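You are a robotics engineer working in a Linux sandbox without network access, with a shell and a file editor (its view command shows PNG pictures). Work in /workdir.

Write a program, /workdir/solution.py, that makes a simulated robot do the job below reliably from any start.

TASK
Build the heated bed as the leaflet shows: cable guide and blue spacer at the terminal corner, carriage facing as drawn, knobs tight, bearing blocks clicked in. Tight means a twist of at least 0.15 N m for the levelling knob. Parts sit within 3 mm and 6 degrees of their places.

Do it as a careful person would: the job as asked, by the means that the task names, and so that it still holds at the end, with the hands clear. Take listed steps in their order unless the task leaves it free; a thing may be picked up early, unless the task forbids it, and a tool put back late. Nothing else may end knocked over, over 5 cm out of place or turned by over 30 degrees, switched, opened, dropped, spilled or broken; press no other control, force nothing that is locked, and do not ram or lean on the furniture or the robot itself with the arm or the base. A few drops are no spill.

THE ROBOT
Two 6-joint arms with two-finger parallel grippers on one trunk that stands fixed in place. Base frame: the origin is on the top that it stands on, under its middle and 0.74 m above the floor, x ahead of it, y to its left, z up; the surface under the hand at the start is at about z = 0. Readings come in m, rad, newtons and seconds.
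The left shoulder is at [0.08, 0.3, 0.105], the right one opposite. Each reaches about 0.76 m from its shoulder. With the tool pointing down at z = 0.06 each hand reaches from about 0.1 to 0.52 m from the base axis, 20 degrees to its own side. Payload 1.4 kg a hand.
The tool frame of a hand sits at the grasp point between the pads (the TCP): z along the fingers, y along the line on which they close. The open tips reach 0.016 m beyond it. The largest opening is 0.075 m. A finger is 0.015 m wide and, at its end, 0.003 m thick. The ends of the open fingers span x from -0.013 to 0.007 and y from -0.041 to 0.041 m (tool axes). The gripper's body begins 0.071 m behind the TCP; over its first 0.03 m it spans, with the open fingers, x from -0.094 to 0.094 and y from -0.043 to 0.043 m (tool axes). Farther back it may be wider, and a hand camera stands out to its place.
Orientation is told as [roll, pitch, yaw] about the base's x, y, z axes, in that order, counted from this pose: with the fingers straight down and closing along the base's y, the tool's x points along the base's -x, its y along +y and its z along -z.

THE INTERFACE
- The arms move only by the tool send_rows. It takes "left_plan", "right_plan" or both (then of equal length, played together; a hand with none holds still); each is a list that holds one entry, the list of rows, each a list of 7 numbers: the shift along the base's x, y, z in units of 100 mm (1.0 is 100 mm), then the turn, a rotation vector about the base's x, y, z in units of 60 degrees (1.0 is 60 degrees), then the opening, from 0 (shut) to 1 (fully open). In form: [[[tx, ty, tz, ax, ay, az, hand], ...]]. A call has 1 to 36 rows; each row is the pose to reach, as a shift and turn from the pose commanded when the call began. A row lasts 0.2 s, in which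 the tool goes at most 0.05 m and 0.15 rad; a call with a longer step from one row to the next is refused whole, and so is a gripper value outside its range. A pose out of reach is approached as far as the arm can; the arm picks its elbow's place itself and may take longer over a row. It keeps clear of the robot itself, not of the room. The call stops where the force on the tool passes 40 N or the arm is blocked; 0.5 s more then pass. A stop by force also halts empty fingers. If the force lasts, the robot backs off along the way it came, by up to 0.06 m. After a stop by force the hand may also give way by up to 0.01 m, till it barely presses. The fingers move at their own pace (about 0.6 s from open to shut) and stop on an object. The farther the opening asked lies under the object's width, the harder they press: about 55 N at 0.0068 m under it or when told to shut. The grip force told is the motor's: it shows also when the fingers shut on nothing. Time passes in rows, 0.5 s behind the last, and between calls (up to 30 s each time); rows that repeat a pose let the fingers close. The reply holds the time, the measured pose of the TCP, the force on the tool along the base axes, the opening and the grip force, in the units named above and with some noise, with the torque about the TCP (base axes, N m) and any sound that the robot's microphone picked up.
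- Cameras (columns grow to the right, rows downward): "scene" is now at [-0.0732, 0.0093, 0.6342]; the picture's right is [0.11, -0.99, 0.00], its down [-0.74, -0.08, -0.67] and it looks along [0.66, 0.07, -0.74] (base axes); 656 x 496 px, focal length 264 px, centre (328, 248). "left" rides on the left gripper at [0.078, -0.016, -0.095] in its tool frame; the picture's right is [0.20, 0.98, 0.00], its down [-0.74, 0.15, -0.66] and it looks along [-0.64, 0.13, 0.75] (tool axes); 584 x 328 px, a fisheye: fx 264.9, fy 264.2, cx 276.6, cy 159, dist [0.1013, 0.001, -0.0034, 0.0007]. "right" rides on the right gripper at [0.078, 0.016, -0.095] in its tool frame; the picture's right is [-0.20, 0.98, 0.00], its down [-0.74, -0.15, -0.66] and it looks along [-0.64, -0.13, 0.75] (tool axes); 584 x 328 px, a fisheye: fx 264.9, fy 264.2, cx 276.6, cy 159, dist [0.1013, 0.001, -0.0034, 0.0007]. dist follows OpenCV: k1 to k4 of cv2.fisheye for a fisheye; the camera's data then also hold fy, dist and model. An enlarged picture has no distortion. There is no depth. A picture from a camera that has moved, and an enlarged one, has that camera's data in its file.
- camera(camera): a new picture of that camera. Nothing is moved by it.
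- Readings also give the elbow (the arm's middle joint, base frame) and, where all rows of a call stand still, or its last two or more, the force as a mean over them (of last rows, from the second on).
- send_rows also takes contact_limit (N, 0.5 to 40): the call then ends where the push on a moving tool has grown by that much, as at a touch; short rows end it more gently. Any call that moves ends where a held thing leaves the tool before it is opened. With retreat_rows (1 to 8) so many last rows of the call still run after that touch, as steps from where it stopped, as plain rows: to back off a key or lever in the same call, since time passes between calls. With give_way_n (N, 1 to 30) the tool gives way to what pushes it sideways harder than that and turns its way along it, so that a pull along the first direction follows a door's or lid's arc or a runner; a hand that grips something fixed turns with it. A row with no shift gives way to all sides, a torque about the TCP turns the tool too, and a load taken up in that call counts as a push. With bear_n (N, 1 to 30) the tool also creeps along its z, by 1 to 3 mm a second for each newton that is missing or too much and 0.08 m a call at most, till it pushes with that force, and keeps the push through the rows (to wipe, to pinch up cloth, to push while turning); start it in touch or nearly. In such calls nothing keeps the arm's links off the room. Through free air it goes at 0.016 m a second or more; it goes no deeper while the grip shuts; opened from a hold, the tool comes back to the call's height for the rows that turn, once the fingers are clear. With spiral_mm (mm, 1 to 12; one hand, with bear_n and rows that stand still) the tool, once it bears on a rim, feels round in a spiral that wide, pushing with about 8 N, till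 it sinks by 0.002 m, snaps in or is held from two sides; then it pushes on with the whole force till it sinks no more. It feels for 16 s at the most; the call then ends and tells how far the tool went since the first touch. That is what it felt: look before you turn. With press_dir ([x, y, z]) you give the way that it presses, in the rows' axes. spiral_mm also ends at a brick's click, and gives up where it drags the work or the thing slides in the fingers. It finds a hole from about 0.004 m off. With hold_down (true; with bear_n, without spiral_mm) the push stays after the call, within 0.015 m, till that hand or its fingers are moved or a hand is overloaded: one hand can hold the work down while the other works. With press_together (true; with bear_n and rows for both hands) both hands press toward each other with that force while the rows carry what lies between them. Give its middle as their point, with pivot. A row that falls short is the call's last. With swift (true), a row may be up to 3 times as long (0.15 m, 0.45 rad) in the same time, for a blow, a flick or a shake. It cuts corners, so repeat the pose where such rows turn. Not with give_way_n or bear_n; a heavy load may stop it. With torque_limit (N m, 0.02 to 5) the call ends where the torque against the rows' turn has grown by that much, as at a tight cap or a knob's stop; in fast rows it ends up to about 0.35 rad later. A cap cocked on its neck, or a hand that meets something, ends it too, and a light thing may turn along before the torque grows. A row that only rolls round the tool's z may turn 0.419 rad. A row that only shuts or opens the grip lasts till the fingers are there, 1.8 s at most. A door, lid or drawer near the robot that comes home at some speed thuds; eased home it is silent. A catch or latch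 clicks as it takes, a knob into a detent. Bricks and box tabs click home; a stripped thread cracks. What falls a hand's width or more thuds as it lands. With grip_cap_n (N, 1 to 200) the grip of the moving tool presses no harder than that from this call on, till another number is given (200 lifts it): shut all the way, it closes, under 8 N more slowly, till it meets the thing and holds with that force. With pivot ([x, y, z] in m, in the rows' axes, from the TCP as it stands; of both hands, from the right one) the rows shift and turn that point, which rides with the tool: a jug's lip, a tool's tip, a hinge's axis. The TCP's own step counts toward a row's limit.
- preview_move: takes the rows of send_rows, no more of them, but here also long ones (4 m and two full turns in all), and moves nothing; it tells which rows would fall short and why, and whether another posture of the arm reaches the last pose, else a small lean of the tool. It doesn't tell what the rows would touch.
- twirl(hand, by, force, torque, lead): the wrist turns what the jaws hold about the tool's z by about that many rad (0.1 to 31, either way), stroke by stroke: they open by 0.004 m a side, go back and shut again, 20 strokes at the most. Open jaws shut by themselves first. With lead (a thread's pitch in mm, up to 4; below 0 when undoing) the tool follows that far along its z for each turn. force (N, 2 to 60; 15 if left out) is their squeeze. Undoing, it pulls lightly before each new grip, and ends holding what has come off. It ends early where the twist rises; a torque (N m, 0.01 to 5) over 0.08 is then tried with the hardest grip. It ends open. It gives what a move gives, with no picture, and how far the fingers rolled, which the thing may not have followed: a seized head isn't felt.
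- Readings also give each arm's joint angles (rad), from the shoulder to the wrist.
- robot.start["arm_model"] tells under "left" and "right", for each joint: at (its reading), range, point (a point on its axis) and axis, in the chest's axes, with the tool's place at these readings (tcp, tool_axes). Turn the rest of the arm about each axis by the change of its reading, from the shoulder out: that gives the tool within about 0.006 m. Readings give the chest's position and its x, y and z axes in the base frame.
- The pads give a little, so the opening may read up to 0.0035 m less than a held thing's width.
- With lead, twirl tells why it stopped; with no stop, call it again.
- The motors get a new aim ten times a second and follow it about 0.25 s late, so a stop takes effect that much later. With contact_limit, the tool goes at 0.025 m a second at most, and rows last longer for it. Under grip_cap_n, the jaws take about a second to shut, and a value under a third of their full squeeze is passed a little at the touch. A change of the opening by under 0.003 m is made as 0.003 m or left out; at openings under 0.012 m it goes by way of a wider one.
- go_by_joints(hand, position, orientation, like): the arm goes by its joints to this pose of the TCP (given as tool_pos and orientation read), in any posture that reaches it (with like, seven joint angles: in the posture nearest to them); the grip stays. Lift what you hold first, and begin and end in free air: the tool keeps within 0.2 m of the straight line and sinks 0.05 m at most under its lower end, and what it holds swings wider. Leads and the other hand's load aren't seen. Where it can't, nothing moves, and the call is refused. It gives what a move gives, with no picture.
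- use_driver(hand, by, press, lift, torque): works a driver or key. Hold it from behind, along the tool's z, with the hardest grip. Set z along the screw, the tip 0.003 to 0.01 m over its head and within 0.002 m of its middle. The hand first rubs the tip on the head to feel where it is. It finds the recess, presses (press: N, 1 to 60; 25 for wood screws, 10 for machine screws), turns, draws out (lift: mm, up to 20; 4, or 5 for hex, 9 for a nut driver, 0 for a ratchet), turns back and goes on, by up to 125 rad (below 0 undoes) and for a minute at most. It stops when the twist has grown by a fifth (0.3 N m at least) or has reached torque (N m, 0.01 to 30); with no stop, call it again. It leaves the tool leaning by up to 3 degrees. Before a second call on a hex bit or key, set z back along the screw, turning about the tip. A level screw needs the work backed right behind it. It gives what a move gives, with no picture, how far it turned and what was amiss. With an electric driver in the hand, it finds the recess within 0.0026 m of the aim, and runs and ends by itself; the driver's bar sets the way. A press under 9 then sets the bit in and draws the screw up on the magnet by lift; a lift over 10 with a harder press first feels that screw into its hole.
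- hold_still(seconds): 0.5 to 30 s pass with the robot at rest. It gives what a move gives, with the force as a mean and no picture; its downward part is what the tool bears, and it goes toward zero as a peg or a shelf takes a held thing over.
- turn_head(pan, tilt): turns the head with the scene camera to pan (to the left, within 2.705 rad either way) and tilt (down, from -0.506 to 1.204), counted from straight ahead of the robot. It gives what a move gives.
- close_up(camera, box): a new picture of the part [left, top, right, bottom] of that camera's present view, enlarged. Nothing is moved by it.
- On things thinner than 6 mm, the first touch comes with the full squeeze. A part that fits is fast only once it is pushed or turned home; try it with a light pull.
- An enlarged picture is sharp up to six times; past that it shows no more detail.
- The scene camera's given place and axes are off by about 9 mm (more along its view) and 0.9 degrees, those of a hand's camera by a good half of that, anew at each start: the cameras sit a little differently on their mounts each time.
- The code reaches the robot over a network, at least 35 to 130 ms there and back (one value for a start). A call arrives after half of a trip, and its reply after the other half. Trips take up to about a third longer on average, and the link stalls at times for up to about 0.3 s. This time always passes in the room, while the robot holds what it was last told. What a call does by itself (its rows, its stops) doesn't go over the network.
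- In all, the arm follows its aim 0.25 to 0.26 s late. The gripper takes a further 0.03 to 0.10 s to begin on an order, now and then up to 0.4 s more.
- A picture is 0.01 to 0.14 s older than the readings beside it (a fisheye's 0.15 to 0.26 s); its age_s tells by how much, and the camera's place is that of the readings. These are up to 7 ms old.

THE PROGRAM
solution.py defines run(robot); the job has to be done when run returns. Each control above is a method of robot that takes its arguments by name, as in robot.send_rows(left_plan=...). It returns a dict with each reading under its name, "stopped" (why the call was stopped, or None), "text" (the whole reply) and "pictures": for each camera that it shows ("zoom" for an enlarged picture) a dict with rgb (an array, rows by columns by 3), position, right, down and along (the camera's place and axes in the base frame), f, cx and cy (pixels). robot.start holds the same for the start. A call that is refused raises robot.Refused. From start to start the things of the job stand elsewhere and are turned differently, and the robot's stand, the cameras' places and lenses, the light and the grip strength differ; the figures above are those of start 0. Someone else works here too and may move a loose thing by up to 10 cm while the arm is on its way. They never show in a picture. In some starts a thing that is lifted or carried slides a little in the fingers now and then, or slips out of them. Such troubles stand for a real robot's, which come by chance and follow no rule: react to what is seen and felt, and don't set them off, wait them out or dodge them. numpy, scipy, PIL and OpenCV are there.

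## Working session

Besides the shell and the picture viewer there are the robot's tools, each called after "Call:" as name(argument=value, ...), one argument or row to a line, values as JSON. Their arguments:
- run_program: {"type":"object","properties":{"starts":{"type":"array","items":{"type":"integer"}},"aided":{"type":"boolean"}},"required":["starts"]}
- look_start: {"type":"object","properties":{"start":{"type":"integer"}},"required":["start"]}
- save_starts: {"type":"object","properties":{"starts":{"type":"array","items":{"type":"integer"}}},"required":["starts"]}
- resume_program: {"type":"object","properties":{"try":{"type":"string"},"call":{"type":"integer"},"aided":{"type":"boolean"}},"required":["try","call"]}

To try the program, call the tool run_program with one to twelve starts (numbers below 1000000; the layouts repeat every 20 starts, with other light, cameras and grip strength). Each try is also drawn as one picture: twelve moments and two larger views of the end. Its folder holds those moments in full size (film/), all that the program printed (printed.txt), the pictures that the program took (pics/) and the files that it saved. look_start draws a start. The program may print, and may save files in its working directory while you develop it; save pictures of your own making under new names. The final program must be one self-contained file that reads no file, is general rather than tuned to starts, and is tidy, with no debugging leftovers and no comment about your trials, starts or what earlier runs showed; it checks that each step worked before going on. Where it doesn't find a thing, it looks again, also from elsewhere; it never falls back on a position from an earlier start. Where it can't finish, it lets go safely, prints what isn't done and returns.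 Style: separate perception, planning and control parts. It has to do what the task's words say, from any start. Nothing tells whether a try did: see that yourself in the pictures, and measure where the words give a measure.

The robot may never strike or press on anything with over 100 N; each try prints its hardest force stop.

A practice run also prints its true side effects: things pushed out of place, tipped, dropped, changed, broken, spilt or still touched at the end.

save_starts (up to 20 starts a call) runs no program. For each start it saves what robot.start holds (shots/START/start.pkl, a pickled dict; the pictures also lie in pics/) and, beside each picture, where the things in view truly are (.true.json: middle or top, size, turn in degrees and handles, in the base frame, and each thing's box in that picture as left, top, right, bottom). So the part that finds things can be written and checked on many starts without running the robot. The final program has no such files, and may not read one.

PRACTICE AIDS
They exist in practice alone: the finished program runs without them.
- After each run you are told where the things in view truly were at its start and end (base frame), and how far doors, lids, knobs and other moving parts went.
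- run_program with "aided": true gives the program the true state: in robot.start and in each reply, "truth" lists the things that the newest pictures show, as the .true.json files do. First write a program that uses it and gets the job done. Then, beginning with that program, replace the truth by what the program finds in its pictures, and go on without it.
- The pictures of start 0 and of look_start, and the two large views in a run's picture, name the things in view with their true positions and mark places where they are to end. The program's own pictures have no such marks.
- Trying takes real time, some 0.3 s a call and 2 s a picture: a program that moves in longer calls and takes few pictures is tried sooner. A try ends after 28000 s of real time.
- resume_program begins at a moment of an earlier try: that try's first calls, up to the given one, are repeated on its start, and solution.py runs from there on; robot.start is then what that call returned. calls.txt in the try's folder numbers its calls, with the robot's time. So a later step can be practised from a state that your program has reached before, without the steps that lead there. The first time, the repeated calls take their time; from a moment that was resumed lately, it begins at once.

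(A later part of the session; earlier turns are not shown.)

View /workdir/pics/m.png

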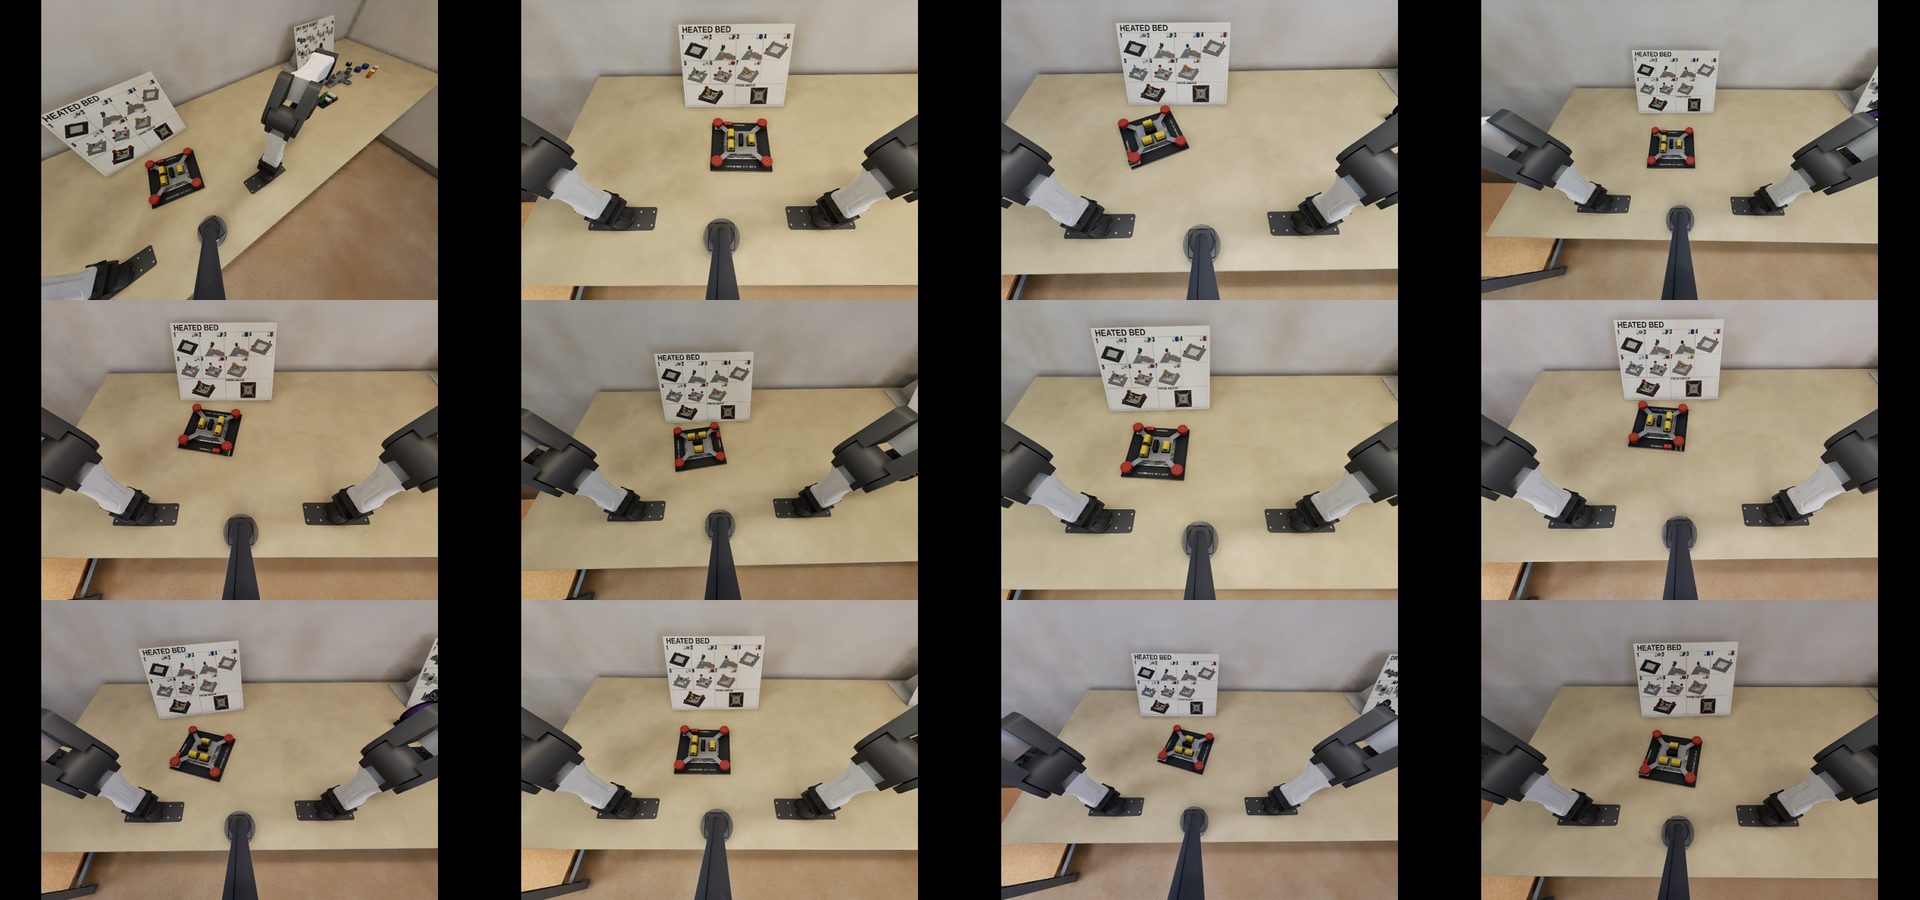

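Call:
run_program(
  starts=[607,620,621,622,623,624,626,629,630,667,674],
  aided=false,
)

```text
start 607: the program ran to its end; ended at 1475 s after 1263 calls; force stops 0; side effects: none; picture: runs/069_start607/film.png
truly, at the start (base frame, m): heated bed middle [0.296, 0.052, 0.017], turned -88.0 degrees; cable guide middle [0.276, -0.111, 0.009], turned 55.0 degrees; tall spacer middle [0.247, -0.196, 0.009], turned -38.0 degrees; tall spacer middle [0.29, -0.176, 0.009], turned -109.0 degrees; tall spacer middle [0.166, -0.202, 0.009], turned -53.0 degrees; bed carriage middle [0.416, 0.381, 0.014], turned 128.0 degrees; levelling knob middle [0.235, -0.402, 0.007], turned 72.0 degrees; levelling knob middle [0.472, -0.077, 0.007], turned 36.0 degrees; levelling knob middle [0.45, -0.235, 0.007], turned 43.0 degrees; levelling knob middle [0.364, -0.279, 0.007], turned -25.0 degrees; bearing block middle [0.473, -0.158, 0.013], turned -30.0 degrees; bearing block middle [0.456, -0.301, 0.013], turned 76.0 degrees; bearing block middle [0.608, -0.283, 0.013], turned -4.0 degrees; leaflet middle [0.628, 0.014, 0.133], turned -88.0 degrees
truly, at the end (base frame, m): heated bed middle [0.303, 0.047, 0.017], turned -90.0 degrees; bed carriage middle [0.304, 0.047, 0.036], turned -90.0 degrees; levelling knob middle [0.219, -0.039, 0.032], turned 116.0 degrees; levelling knob middle [0.388, 0.132, 0.032], turned 37.0 degrees; levelling knob middle [0.389, -0.038, 0.032], turned -71.0 degrees; levelling knob middle [0.218, 0.131, 0.032], turned 53.0 degrees; bearing block middle [0.327, 0.083, 0.039], turned 91.0 degrees; bearing block middle [0.279, 0.083, 0.039], turned 90.0 degrees; bearing block middle [0.304, 0.011, 0.039], turned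 91.0 degrees; filament guide middle [0.285, -0.852, 0.045], turned -90.0 degrees; spool roller middle [0.285, -0.904, 0.02], turned 0.0 degrees
the heated bed is built

start 620: the program ran to its end; ended at 1418 s after 1248 calls; force stops 0; side effects: none; picture: runs/069_start620/film.png
truly, at the start (base frame, m): heated bed middle [0.337, 0.079, 0.017], turned -98.0 degrees; cable guide middle [0.261, -0.076, 0.009], turned -102.0 degrees; short spacer middle [0.184, -0.162, 0.007], turned -26.0 degrees; tall spacer middle [0.236, -0.205, 0.009], turned 34.0 degrees; tall spacer middle [0.212, -0.121, 0.009], turned -67.0 degrees; tall spacer middle [0.301, -0.198, 0.009], turned 10.0 degrees; bed carriage middle [0.301, 0.373, 0.014], turned 91.0 degrees; levelling knob middle [0.306, -0.289, 0.007], turned -72.0 degrees; levelling knob middle [0.456, -0.113, 0.007], turned -100.0 degrees; levelling knob middle [0.389, -0.098, 0.007], turned -151.0 degrees; levelling knob middle [0.384, -0.204, 0.007], turned 29.0 degrees; bearing block middle [0.496, -0.182, 0.013], turned 165.0 degrees; bearing block middle [0.563, -0.173, 0.013], turned 79.0 degrees; bearing block middle [0.61, -0.293, 0.013], turned 43.0 degrees; leaflet middle [0.619, 0.09, 0.133], turned -90.0 degrees
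truly, at the end (base frame, m): heated bed middle [0.34, 0.088, 0.017], turned -99.0 degrees; tall spacer middle [0.411, -0.01, 0.013], turned 40.0 degrees; bed carriage middle [0.34, 0.088, 0.036], turned -100.0 degrees; levelling knob middle [0.41, -0.01, 0.032], turned 4.0 degrees; levelling knob middle [0.437, 0.158, 0.032], turned -27.0 degrees; levelling knob middle [0.269, 0.185, 0.032], turned -168.0 degrees; levelling knob middle [0.242, 0.017, 0.032], turned 37.0 degrees; bearing block middle [0.322, 0.127, 0.039], turned -99.0 degrees; bearing block middle [0.334, 0.052, 0.039], turned 80.0 degrees; bearing block middle [0.37, 0.119, 0.039], turned 80.0 degrees; filament guide middle [0.235, -0.802, 0.045], turned -90.0 degrees; spool roller middle [0.235, -0.854, 0.02], turned 0.0 degrees; roller rest middle [0.235, -0.86, 0.011], turned -90.0 degrees; sample spool middle [0.39, -0.86, 0.075], turned -90.0 degrees; spool roller middle [0.235, -0.909, 0.02], turned 0.0 degrees
trouble: the bearing block has moved
trouble: the bearing block 3 sits too high
the heated bed is built

start 621: the program ran to its end; ended at 1355 s after 1200 calls; force stops 0; side effects: none; picture: runs/069_start621/film.png
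truly, at the start (base frame, m): heated bed middle [0.351, 0.042, 0.017], turned -91.0 degrees; cable guide middle [0.174, -0.06, 0.009], turned 131.0 degrees; short spacer middle [0.171, -0.299, 0.007], turned 139.0 degrees; tall spacer middle [0.239, -0.185, 0.009], turned 155.0 degrees; tall spacer middle [0.283, -0.135, 0.009], turned 61.0 degrees; tall spacer middle [0.287, -0.188, 0.009], turned -64.0 degrees; bed carriage middle [0.304, 0.348, 0.014], turned 169.0 degrees; levelling knob middle [0.341, -0.371, 0.007], turned -175.0 degrees; levelling knob middle [0.454, -0.109, 0.007], turned 75.0 degrees; levelling knob middle [0.339, -0.168, 0.007], turned 5.0 degrees; levelling knob middle [0.529, -0.302, 0.007], turned -161.0 degrees; bearing block middle [0.535, -0.092, 0.013], turned -96.0 degrees; bearing block middle [0.446, -0.276, 0.013], turned -70.0 degrees; bearing block middle [0.541, -0.213, 0.013], turned 153.0 degrees; leaflet middle [0.671, 0.056, 0.133], turned -89.0 degrees
truly, at the end (base frame, m): heated bed middle [0.365, 0.039, 0.017], turned -95.0 degrees; tall spacer middle [0.443, -0.052, 0.013], turned -71.0 degrees; bed carriage middle [0.365, 0.038, 0.036], turned -95.0 degrees; levelling knob middle [0.273, -0.039, 0.032], turned -139.0 degrees; levelling knob middle [0.287, 0.13, 0.032], turned 110.0 degrees; levelling knob middle [0.456, 0.117, 0.032], turned 33.0 degrees; levelling knob middle [0.443, -0.053, 0.032], turned 129.0 degrees; bearing block middle [0.392, 0.072, 0.039], turned -95.0 degrees; bearing block middle [0.362, 0.002, 0.039], turned 85.0 degrees; bearing block middle [0.344, 0.076, 0.039], turned -94.0 degrees; filament guide middle [0.285, -0.852, 0.045], turned -90.0 degrees
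trouble: the bearing block 1 does not go into its pocket
the heated bed is built

start 622: the program ran to its end; ended at 1310 s after 1061 calls; force stops 0; side effects: none; picture: runs/069_start622/film.png
truly, at the start (base frame, m): heated bed middle [0.296, 0.192, 0.017], turned -99.0 degrees; cable guide middle [0.162, -0.014, 0.009], turned 137.0 degrees; short spacer middle [0.116, -0.11, 0.007], turned -58.0 degrees; tall spacer middle [0.205, -0.108, 0.009], turned 39.0 degrees; tall spacer middle [0.224, -0.069, 0.009], turned 105.0 degrees; tall spacer middle [0.17, -0.067, 0.009], turned 162.0 degrees; bed carriage middle [0.261, 0.529, 0.014], turned 138.0 degrees; levelling knob middle [0.296, -0.262, 0.007], turned -8.0 degrees; levelling knob middle [0.275, 0.02, 0.007], turned -179.0 degrees; levelling knob middle [0.376, -0.134, 0.007], turned -96.0 degrees; levelling knob middle [0.347, -0.072, 0.007], turned -102.0 degrees; bearing block middle [0.368, 0.01, 0.013], turned 39.0 degrees; bearing block middle [0.546, -0.092, 0.013], turned -94.0 degrees; bearing block middle [0.474, -0.121, 0.013], turned 95.0 degrees; leaflet middle [0.578, 0.179, 0.133], turned -86.0 degrees
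truly, at the end (base frame, m): heated bed middle [0.294, 0.196, 0.017], turned -100.0 degrees; tall spacer middle [0.364, 0.098, 0.013], turned 75.0 degrees; bed carriage middle [0.295, 0.195, 0.036], turned -100.0 degrees; levelling knob middle [0.364, 0.098, 0.032], turned 64.0 degrees; levelling knob middle [0.224, 0.293, 0.032], turned 163.0 degrees; levelling knob middle [0.196, 0.126, 0.032], turned -120.0 degrees; levelling knob middle [0.392, 0.265, 0.032], turned -88.0 degrees; bearing block middle [0.277, 0.235, 0.039], turned 80.0 degrees; bearing block middle [0.289, 0.16, 0.039], turned 81.0 degrees; bearing block middle [0.324, 0.227, 0.039], turned -100.0 degrees; filament guide middle [0.235, -0.752, 0.045], turned -90.0 degrees; spool roller middle [0.235, -0.804, 0.02], turned 0.0 degrees; roller rest middle [0.235, -0.81, 0.011], turned -90.0 degrees; spool roller middle [0.235, -0.859, 0.02], turned 0.0 degrees; sample spool middle [0.39, -0.81, 0.075], turned -90.0 degrees; spool chock middle [0.39, -0.81, 0.013], turned -90.0 degrees
the heated bed is built

start 623: the program ran to its end; ended at 1531 s after 1279 calls; force stops 0; side effects: none; picture: runs/069_start623/film.png
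truly, at the start (base frame, m): heated bed middle [0.28, 0.037, 0.017], turned -107.0 degrees; cable guide middle [0.238, -0.213, 0.009], turned 117.0 degrees; short spacer middle [0.243, -0.335, 0.007], turned -148.0 degrees; tall spacer middle [0.151, -0.205, 0.009], turned 132.0 degrees; tall spacer middle [0.333, -0.155, 0.009], turned -63.0 degrees; tall spacer middle [0.144, -0.162, 0.009], turned 30.0 degrees; bed carriage middle [0.267, 0.334, 0.014], turned 72.0 degrees; levelling knob middle [0.251, -0.452, 0.007], turned -79.0 degrees; levelling knob middle [0.326, -0.235, 0.007], turned 4.0 degrees; levelling knob middle [0.39, -0.24, 0.007], turned 38.0 degrees; levelling knob middle [0.312, -0.326, 0.007], turned -102.0 degrees; bearing block middle [0.462, -0.207, 0.013], turned -112.0 degrees; bearing block middle [0.486, -0.319, 0.013], turned -14.0 degrees; bearing block middle [0.555, -0.288, 0.013], turned 76.0 degrees; leaflet middle [0.591, 0.066, 0.133], turned -89.0 degrees
truly, at the end (base frame, m): heated bed middle [0.271, 0.048, 0.017], turned -108.0 degrees; bed carriage middle [0.271, 0.048, 0.036], turned -108.0 degrees; levelling knob middle [0.325, -0.06, 0.032], turned 5.0 degrees; levelling knob middle [0.163, -0.007, 0.032], turned 0.0 degrees; levelling knob middle [0.216, 0.155, 0.032], turned 79.0 degrees; levelling knob middle [0.378, 0.102, 0.032], turned -104.0 degrees; bearing block middle [0.305, 0.074, 0.039], turned -108.0 degrees; bearing block middle [0.26, 0.089, 0.039], turned 72.0 degrees; bearing block middle [0.26, 0.014, 0.039], turned 73.0 degrees; filament guide middle [0.235, -0.902, 0.045], turned -90.0 degrees
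the heated bed is built

start 624: the program ran to its end; ended at 1265 s after 1078 calls; force stops 0; side effects: none; picture: runs/069_start624/film.png
truly, at the start (base frame, m): heated bed middle [0.287, -0.074, 0.017], turned 76.0 degrees; cable guide middle [0.275, -0.271, 0.009], turned -108.0 degrees; short spacer middle [0.326, -0.543, 0.007], turned 58.0 degrees; tall spacer middle [0.247, -0.385, 0.009], turned 117.0 degrees; tall spacer middle [0.344, -0.308, 0.009], turned -70.0 degrees; tall spacer middle [0.365, -0.346, 0.009], turned -19.0 degrees; bed carriage middle [0.375, 0.284, 0.014], turned 47.0 degrees; levelling knob middle [0.312, -0.431, 0.007], turned 25.0 degrees; levelling knob middle [0.462, -0.251, 0.007], turned -115.0 degrees; levelling knob middle [0.427, -0.322, 0.007], turned 115.0 degrees; bearing block middle [0.475, -0.166, 0.013], turned 54.0 degrees; bearing block middle [0.537, -0.237, 0.013], turned -77.0 degrees; bearing block middle [0.494, -0.346, 0.013], turned -99.0 degrees; leaflet middle [0.654, 0.013, 0.133], turned -86.0 degrees
truly, at the end (base frame, m): heated bed middle [0.289, -0.081, 0.017], turned 70.0 degrees; cable guide middle [0.173, -0.13, 0.012], turned 70.0 degrees; bed carriage middle [0.289, -0.081, 0.036], turned 71.0 degrees; levelling knob middle [0.18, -0.133, 0.032], turned -33.0 degrees; levelling knob middle [0.237, 0.028, 0.032], turned -58.0 degrees; levelling knob middle [0.398, -0.029, 0.032], turned 113.0 degrees; levelling knob middle [0.341, -0.19, 0.032], turned 2.0 degrees; bearing block middle [0.301, -0.047, 0.039], turned 71.0 degrees; bearing block middle [0.254, -0.107, 0.039], turned -109.0 degrees; bearing block middle [0.3, -0.122, 0.039], turned -109.0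 degrees
the heated bed is built

start 626: the program ran to its end; ended at 1318 s after 1134 calls; force stops 0; side effects: none; picture: runs/069_start626/film.png
truly, at the start (base frame, m): heated bed middle [0.351, 0.022, 0.017], turned -6.0 degrees; cable guide middle [0.263, -0.214, 0.009], turned -114.0 degrees; short spacer middle [0.34, -0.367, 0.007], turned -54.0 degrees; tall spacer middle [0.053, -0.157, 0.009], turned -105.0 degrees; tall spacer middle [0.184, -0.093, 0.009], turned -92.0 degrees; tall spacer middle [0.345, -0.21, 0.009], turned -91.0 degrees; bed carriage middle [0.242, 0.346, 0.014], turned -98.0 degrees; levelling knob middle [0.386, -0.43, 0.007], turned -94.0 degrees; levelling knob middle [0.38, -0.146, 0.007], turned -79.0 degrees; levelling knob middle [0.271, -0.141, 0.007], turned -76.0 degrees; levelling knob middle [0.474, -0.3, 0.007], turned -66.0 degrees; bearing block middle [0.441, -0.165, 0.013], turned -110.0 degrees; bearing block middle [0.445, -0.217, 0.013], turned -22.0 degrees; bearing block middle [0.479, -0.367, 0.013], turned -74.0 degrees; leaflet middle [0.603, -0.003, 0.133], turned -92.0 degrees
truly, at the end (base frame, m): heated bed middle [0.353, 0.011, 0.017], turned -8.0 degrees; cable guide middle [0.282, 0.115, 0.012], turned -8.0 degrees; bed carriage middle [0.353, 0.011, 0.036], turned -8.0 degrees; levelling knob middle [0.426, -0.085, 0.032], turned -132.0 degrees; levelling knob middle [0.449, 0.083, 0.032], turned -48.0 degrees; levelling knob middle [0.281, 0.107, 0.032], turned -146.0 degrees; levelling knob middle [0.257, -0.061, 0.032], turned -78.0 degrees; bearing block middle [0.321, 0.039, 0.039], turned -8.0 degrees; bearing block middle [0.389, 0.006, 0.039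], turned -8.0 degrees; bearing block middle [0.315, -0.008, 0.039], turned -8.0 degrees; filament guide middle [0.235, -0.902, 0.045], turned -90.0 degrees
trouble: the knob is not seen where it was
the heated bed is built

start 629: the program ran to its end; ended at 1828 s after 1561 calls; force stops 0; side effects: none; picture: runs/069_start629/film.png
truly, at the start (base frame, m): heated bed middle [0.386, 0.05, 0.017], turned -80.0 degrees; cable guide middle [0.354, -0.176, 0.009], turned -21.0 degrees; short spacer middle [0.254, -0.258, 0.007], turned -115.0 degrees; tall spacer middle [0.184, -0.229, 0.009], turned -9.0 degrees; tall spacer middle [0.441, -0.118, 0.009], turned 100.0 degrees; tall spacer middle [0.329, -0.284, 0.009], turned 69.0 degrees; bed carriage middle [0.333, 0.353, 0.014], turned -91.0 degrees; levelling knob middle [0.318, -0.39, 0.007], turned -171.0 degrees; levelling knob middle [0.425, -0.171, 0.007], turned -34.0 degrees; levelling knob middle [0.404, -0.263, 0.007], turned 50.0 degrees; levelling knob middle [0.42, -0.334, 0.007], turned -173.0 degrees; bearing block middle [0.621, -0.143, 0.013], turned -174.0 degrees; bearing block middle [0.507, -0.236, 0.013], turned 171.0 degrees; bearing block middle [0.475, -0.409, 0.013], turned -65.0 degrees; leaflet middle [0.644, 0.11, 0.133], turned -95.0 degrees
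truly, at the end (base frame, m): heated bed middle [0.396, 0.057, 0.017], turned -80.0 degrees; bed carriage middle [0.396, 0.056, 0.036], turned -81.0 degrees; levelling knob middle [0.326, -0.041, 0.032], turned -145.0 degrees; levelling knob middle [0.465, 0.155, 0.032], turned 67.0 degrees; levelling knob middle [0.298, 0.126, 0.032], turned 61.0 degrees; levelling knob middle [0.494, -0.013, 0.032], turned -171.0 degrees; bearing block middle [0.402, 0.021, 0.039], turned 100.0 degrees; bearing block middle [0.414, 0.096, 0.039], turned -81.0 degrees; bearing block middle [0.366, 0.088, 0.039], turned -80.0 degrees; filament guide middle [0.285, -0.852, 0.045], turned -90.0 degrees
the heated bed is built

start 630: the program ran to its end; ended at 1584 s after 1355 calls; force stops 0; side effects: none; picture: runs/069_start630/film.png
truly, at the start (base frame, m): heated bed middle [0.385, 0.072, 0.017], turned -80.0 degrees; cable guide middle [0.259, -0.091, 0.009], turned -74.0 degrees; short spacer middle [0.237, -0.237, 0.007], turned 178.0 degrees; tall spacer middle [0.277, -0.246, 0.009], turned -99.0 degrees; tall spacer middle [0.402, -0.087, 0.009], turned 15.0 degrees; tall spacer middle [0.349, -0.104, 0.009], turned -140.0 degrees; bed carriage middle [0.331, 0.381, 0.014], turned -64.0 degrees; levelling knob middle [0.216, -0.306, 0.007], turned -40.0 degrees; levelling knob middle [0.394, -0.168, 0.007], turned -8.0 degrees; levelling knob middle [0.465, -0.196, 0.007], turned 25.0 degrees; levelling knob middle [0.36, -0.312, 0.007], turned -48.0 degrees; bearing block middle [0.471, -0.117, 0.013], turned 93.0 degrees; bearing block middle [0.638, -0.231, 0.013], turned 103.0 degrees; bearing block middle [0.507, -0.289, 0.013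], turned 175.0 degrees; leaflet middle [0.669, 0.04, 0.133], turned -90.0 degrees
truly, at the end (base frame, m): heated bed middle [0.382, 0.077, 0.017], turned -81.0 degrees; tall spacer middle [0.479, 0.006, 0.013], turned 24.0 degrees; bed carriage middle [0.382, 0.078, 0.036], turned -81.0 degrees; levelling knob middle [0.311, -0.02, 0.032], turned 1.0 degrees; levelling knob middle [0.453, 0.174, 0.032], turned 59.0 degrees; levelling knob middle [0.285, 0.148, 0.032], turned 61.0 degrees; levelling knob middle [0.479, 0.006, 0.032], turned -123.0 degrees; bearing block middle [0.4, 0.117, 0.039], turned 99.0 degrees; bearing block middle [0.388, 0.042, 0.039], turned 100.0 degrees; bearing block middle [0.353, 0.11, 0.039], turned -81.0 degrees; filament guide middle [0.285, -0.852, 0.045], turned -90.0 degrees
the heated bed is built

start 667: the program ran to its end; ended at 1547 s after 1369 calls; force stops 0; side effects: none; picture: runs/069_start667/film.png
truly, at the start (base frame, m): heated bed middle [0.296, 0.052, 0.017], turned -88.0 degrees; cable guide middle [0.276, -0.111, 0.009], turned 55.0 degrees; tall spacer middle [0.247, -0.196, 0.009], turned -38.0 degrees; tall spacer middle [0.29, -0.176, 0.009], turned -109.0 degrees; tall spacer middle [0.166, -0.202, 0.009], turned -53.0 degrees; bed carriage middle [0.416, 0.381, 0.014], turned 128.0 degrees; levelling knob middle [0.235, -0.402, 0.007], turned 72.0 degrees; levelling knob middle [0.472, -0.077, 0.007], turned 36.0 degrees; levelling knob middle [0.45, -0.235, 0.007], turned 43.0 degrees; levelling knob middle [0.364, -0.279, 0.007], turned -25.0 degrees; bearing block middle [0.473, -0.158, 0.013], turned -30.0 degrees; bearing block middle [0.456, -0.301, 0.013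], turned 76.0 degrees; bearing block middle [0.608, -0.283, 0.013], turned -4.0 degrees; leaflet middle [0.628, 0.014, 0.133], turned -88.0 degrees
truly, at the end (base frame, m): heated bed middle [0.296, 0.055, 0.017], turned -89.0 degrees; bed carriage middle [0.296, 0.056, 0.036], turned -89.0 degrees; levelling knob middle [0.213, -0.032, 0.032], turned 124.0 degrees; levelling knob middle [0.379, 0.142, 0.032], turned 66.0 degrees; levelling knob middle [0.383, -0.028, 0.032], turned -71.0 degrees; levelling knob middle [0.209, 0.138, 0.032], turned 54.0 degrees; bearing block middle [0.319, 0.092, 0.039], turned 92.0 degrees; bearing block middle [0.271, 0.091, 0.039], turned 92.0 degrees; bearing block middle [0.297, 0.02, 0.039], turned 91.0 degrees; filament guide middle [0.285, -0.852, 0.045], turned -90.0 degrees; spool roller middle [0.285, -0.904, 0.02], turned 0.0 degrees
trouble: the right hand was stopped: stopped in row 24 (right hand): the held thing left the tool; the commanded pose is now the measured one
the heated bed is built

start 674: the program ran to its end; ended at 1455 s after 1226 calls; force stops 0; side effects: none; picture: runs/069_start674/film.png
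truly, at the start (base frame, m): heated bed middle [0.333, 0.039, 0.017], turned -16.0 degrees; cable guide middle [0.312, -0.164, 0.009], turned 113.0 degrees; short spacer middle [0.131, -0.265, 0.007], turned -172.0 degrees; tall spacer middle [0.113, -0.088, 0.009], turned -93.0 degrees; tall spacer middle [0.415, -0.15, 0.009], turned -59.0 degrees; tall spacer middle [0.219, -0.284, 0.009], turned 22.0 degrees; bed carriage middle [0.269, 0.34, 0.014], turned 23.0 degrees; levelling knob middle [0.31, -0.349, 0.007], turned -16.0 degrees; levelling knob middle [0.513, -0.049, 0.007], turned -3.0 degrees; levelling knob middle [0.375, -0.262, 0.007], turned -95.0 degrees; levelling knob middle [0.462, -0.422, 0.007], turned 98.0 degrees; bearing block middle [0.617, -0.171, 0.013], turned -42.0 degrees; bearing block middle [0.574, -0.275, 0.013], turned 155.0 degrees; bearing block middle [0.525, -0.352, 0.013], turned -30.0 degrees; leaflet middle [0.648, 0.094, 0.133], turned -90.0 degrees
truly, at the end (base frame, m): heated bed middle [0.335, 0.04, 0.017], turned -18.0 degrees; bed carriage middle [0.335, 0.04, 0.036], turned -18.0 degrees; levelling knob middle [0.228, -0.013, 0.032], turned -2.0 degrees; levelling knob middle [0.281, 0.148, 0.032], turned 25.0 degrees; levelling knob middle [0.443, 0.094, 0.032], turned -87.0 degrees; levelling knob middle [0.389, -0.067, 0.032], turned -176.0 degrees; bearing block middle [0.294, 0.029, 0.039], turned -19.0 degrees; bearing block middle [0.37, 0.029, 0.039], turned 162.0 degrees; bearing block middle [0.309, 0.075, 0.039], turned -18.0 degrees
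the heated bed is built
```

```bash
cd /workdir && cmp solution.py final_068.py && echo same && python3 -m py_compile solution.py && echo compiles; ls -d runs/069_* ; ls runs/069_*/ | head -30; ls $(ls -d runs/069_*/ | head -1)film
```

```text
same
compiles
runs/069_start607
runs/069_start620
runs/069_start621
runs/069_start622
runs/069_start623
runs/069_start624
runs/069_start626
runs/069_start629
runs/069_start630
runs/069_start667
runs/069_start674
runs/069_start607/:
calls.txt
film
film.png
pics
printed.txt
solution.py

runs/069_start620/:
calls.txt
film
film.png
pics
printed.txt
solution.py

runs/069_start621/:
calls.txt
film
film.png
pics
printed.txt
solution.py

runs/069_start622/:
calls.txt
film
film.png
pics
printed.txt
00_0s.png
01_50s.png
02_91s.png
03_148s.png
04_237s.png
05_362s.png
06_502s.png
07_696s.png
08_862s.png
09_1065s.png
10_1245s.png
11_1475s.png
```

```bash
cd /workdir && python3 - <<'E'
import glob
from PIL import Image, ImageDraw
ds=sorted(glob.glob('runs/069_*'))
ims=[]
for d in ds:
    f=sorted(glob.glob(d+'/film/11_*.png'))[-1]
    im=Image.open(f).convert('RGB')
    w,h=im.size
    im=im.resize((520,int(h*520/w)))
    ImageDraw.Draw(im).text((5,5),d[-3:],fill=(255,0,0))
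    ims.append(im)
w,h=ims[0].size
M=Image.new('RGB',(w*4,h*3),'white')
for i,im in enumerate(ims): M.paste(im,((i%4)*w,(i//4)*h))
M.save('end_069_montage.png'); print(M.size)
E
for d in runs/068_* runs/069_*; do echo "== $d"; tail -n 12 $d/printed.txt | cut -c1-160; done
```

```text
(2080, 975)
== runs/068_start608
trouble: the blue spacer is not seen where it was
trouble: the knob is not seen where it was
the heated bed is built
== runs/068_start611
trouble: the cable guide is turned askew
trouble: the orange spacer is not seen where it was
the heated bed is built
== runs/068_start612
trouble: the blue spacer is not seen where it was
the heated bed is built
== runs/068_start613
trouble: a pose is out of the arm's reach
the heated bed is built
== runs/068_start615
the heated bed is built
== runs/068_start616
the heated bed is built
== runs/068_start617
the heated bed is built
== runs/068_start618
trouble: the orange spacer is not seen where it was
the heated bed is built
== runs/068_start645
trouble: the knob is not seen where it was
the heated bed is built
== runs/068_start647
trouble: the knob is not seen where it was
the heated bed is built
== runs/068_start654
trouble: the knob is not seen where it was
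the heated bed is built
== runs/068_start659
the heated bed is built
== runs/069_start607
the heated bed is built
== runs/069_start620
trouble: the bearing block has moved
trouble: the bearing block 3 sits too high
the heated bed is built
== runs/069_start621
trouble: the bearing block 1 does not go into its pocket
the heated bed is built
== runs/069_start622
the heated bed is built
== runs/069_start623
the heated bed is built
== runs/069_start624
the heated bed is built
== runs/069_start626
trouble: the knob is not seen where it was
the heated bed is built
== runs/069_start629
the heated bed is built
== runs/069_start630
the heated bed is built
== runs/069_start667
trouble: the right hand was stopped: stopped in row 24 (right hand): the held thing left the tool; the commanded pose is now the measured one
the heated bed is built
== runs/069_start674
the heated bed is built
```

View /workdir/end_069_montage.png

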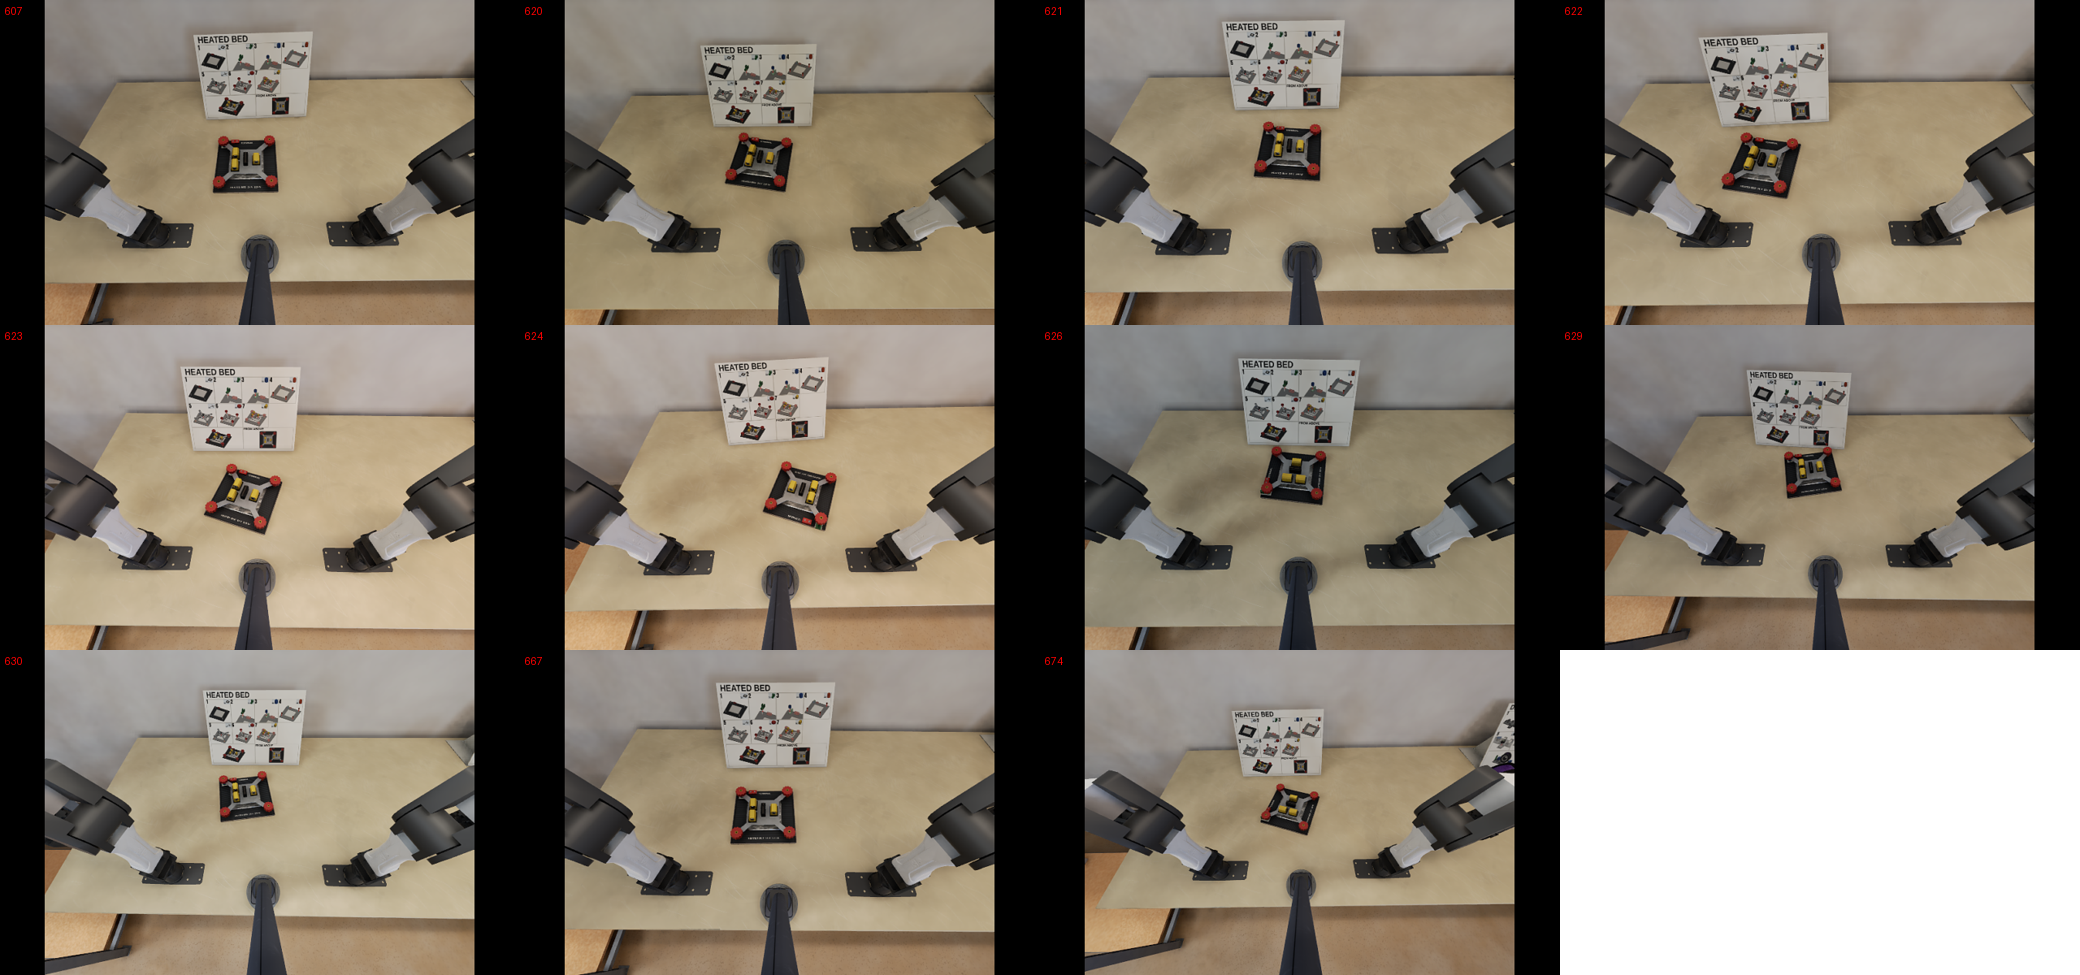

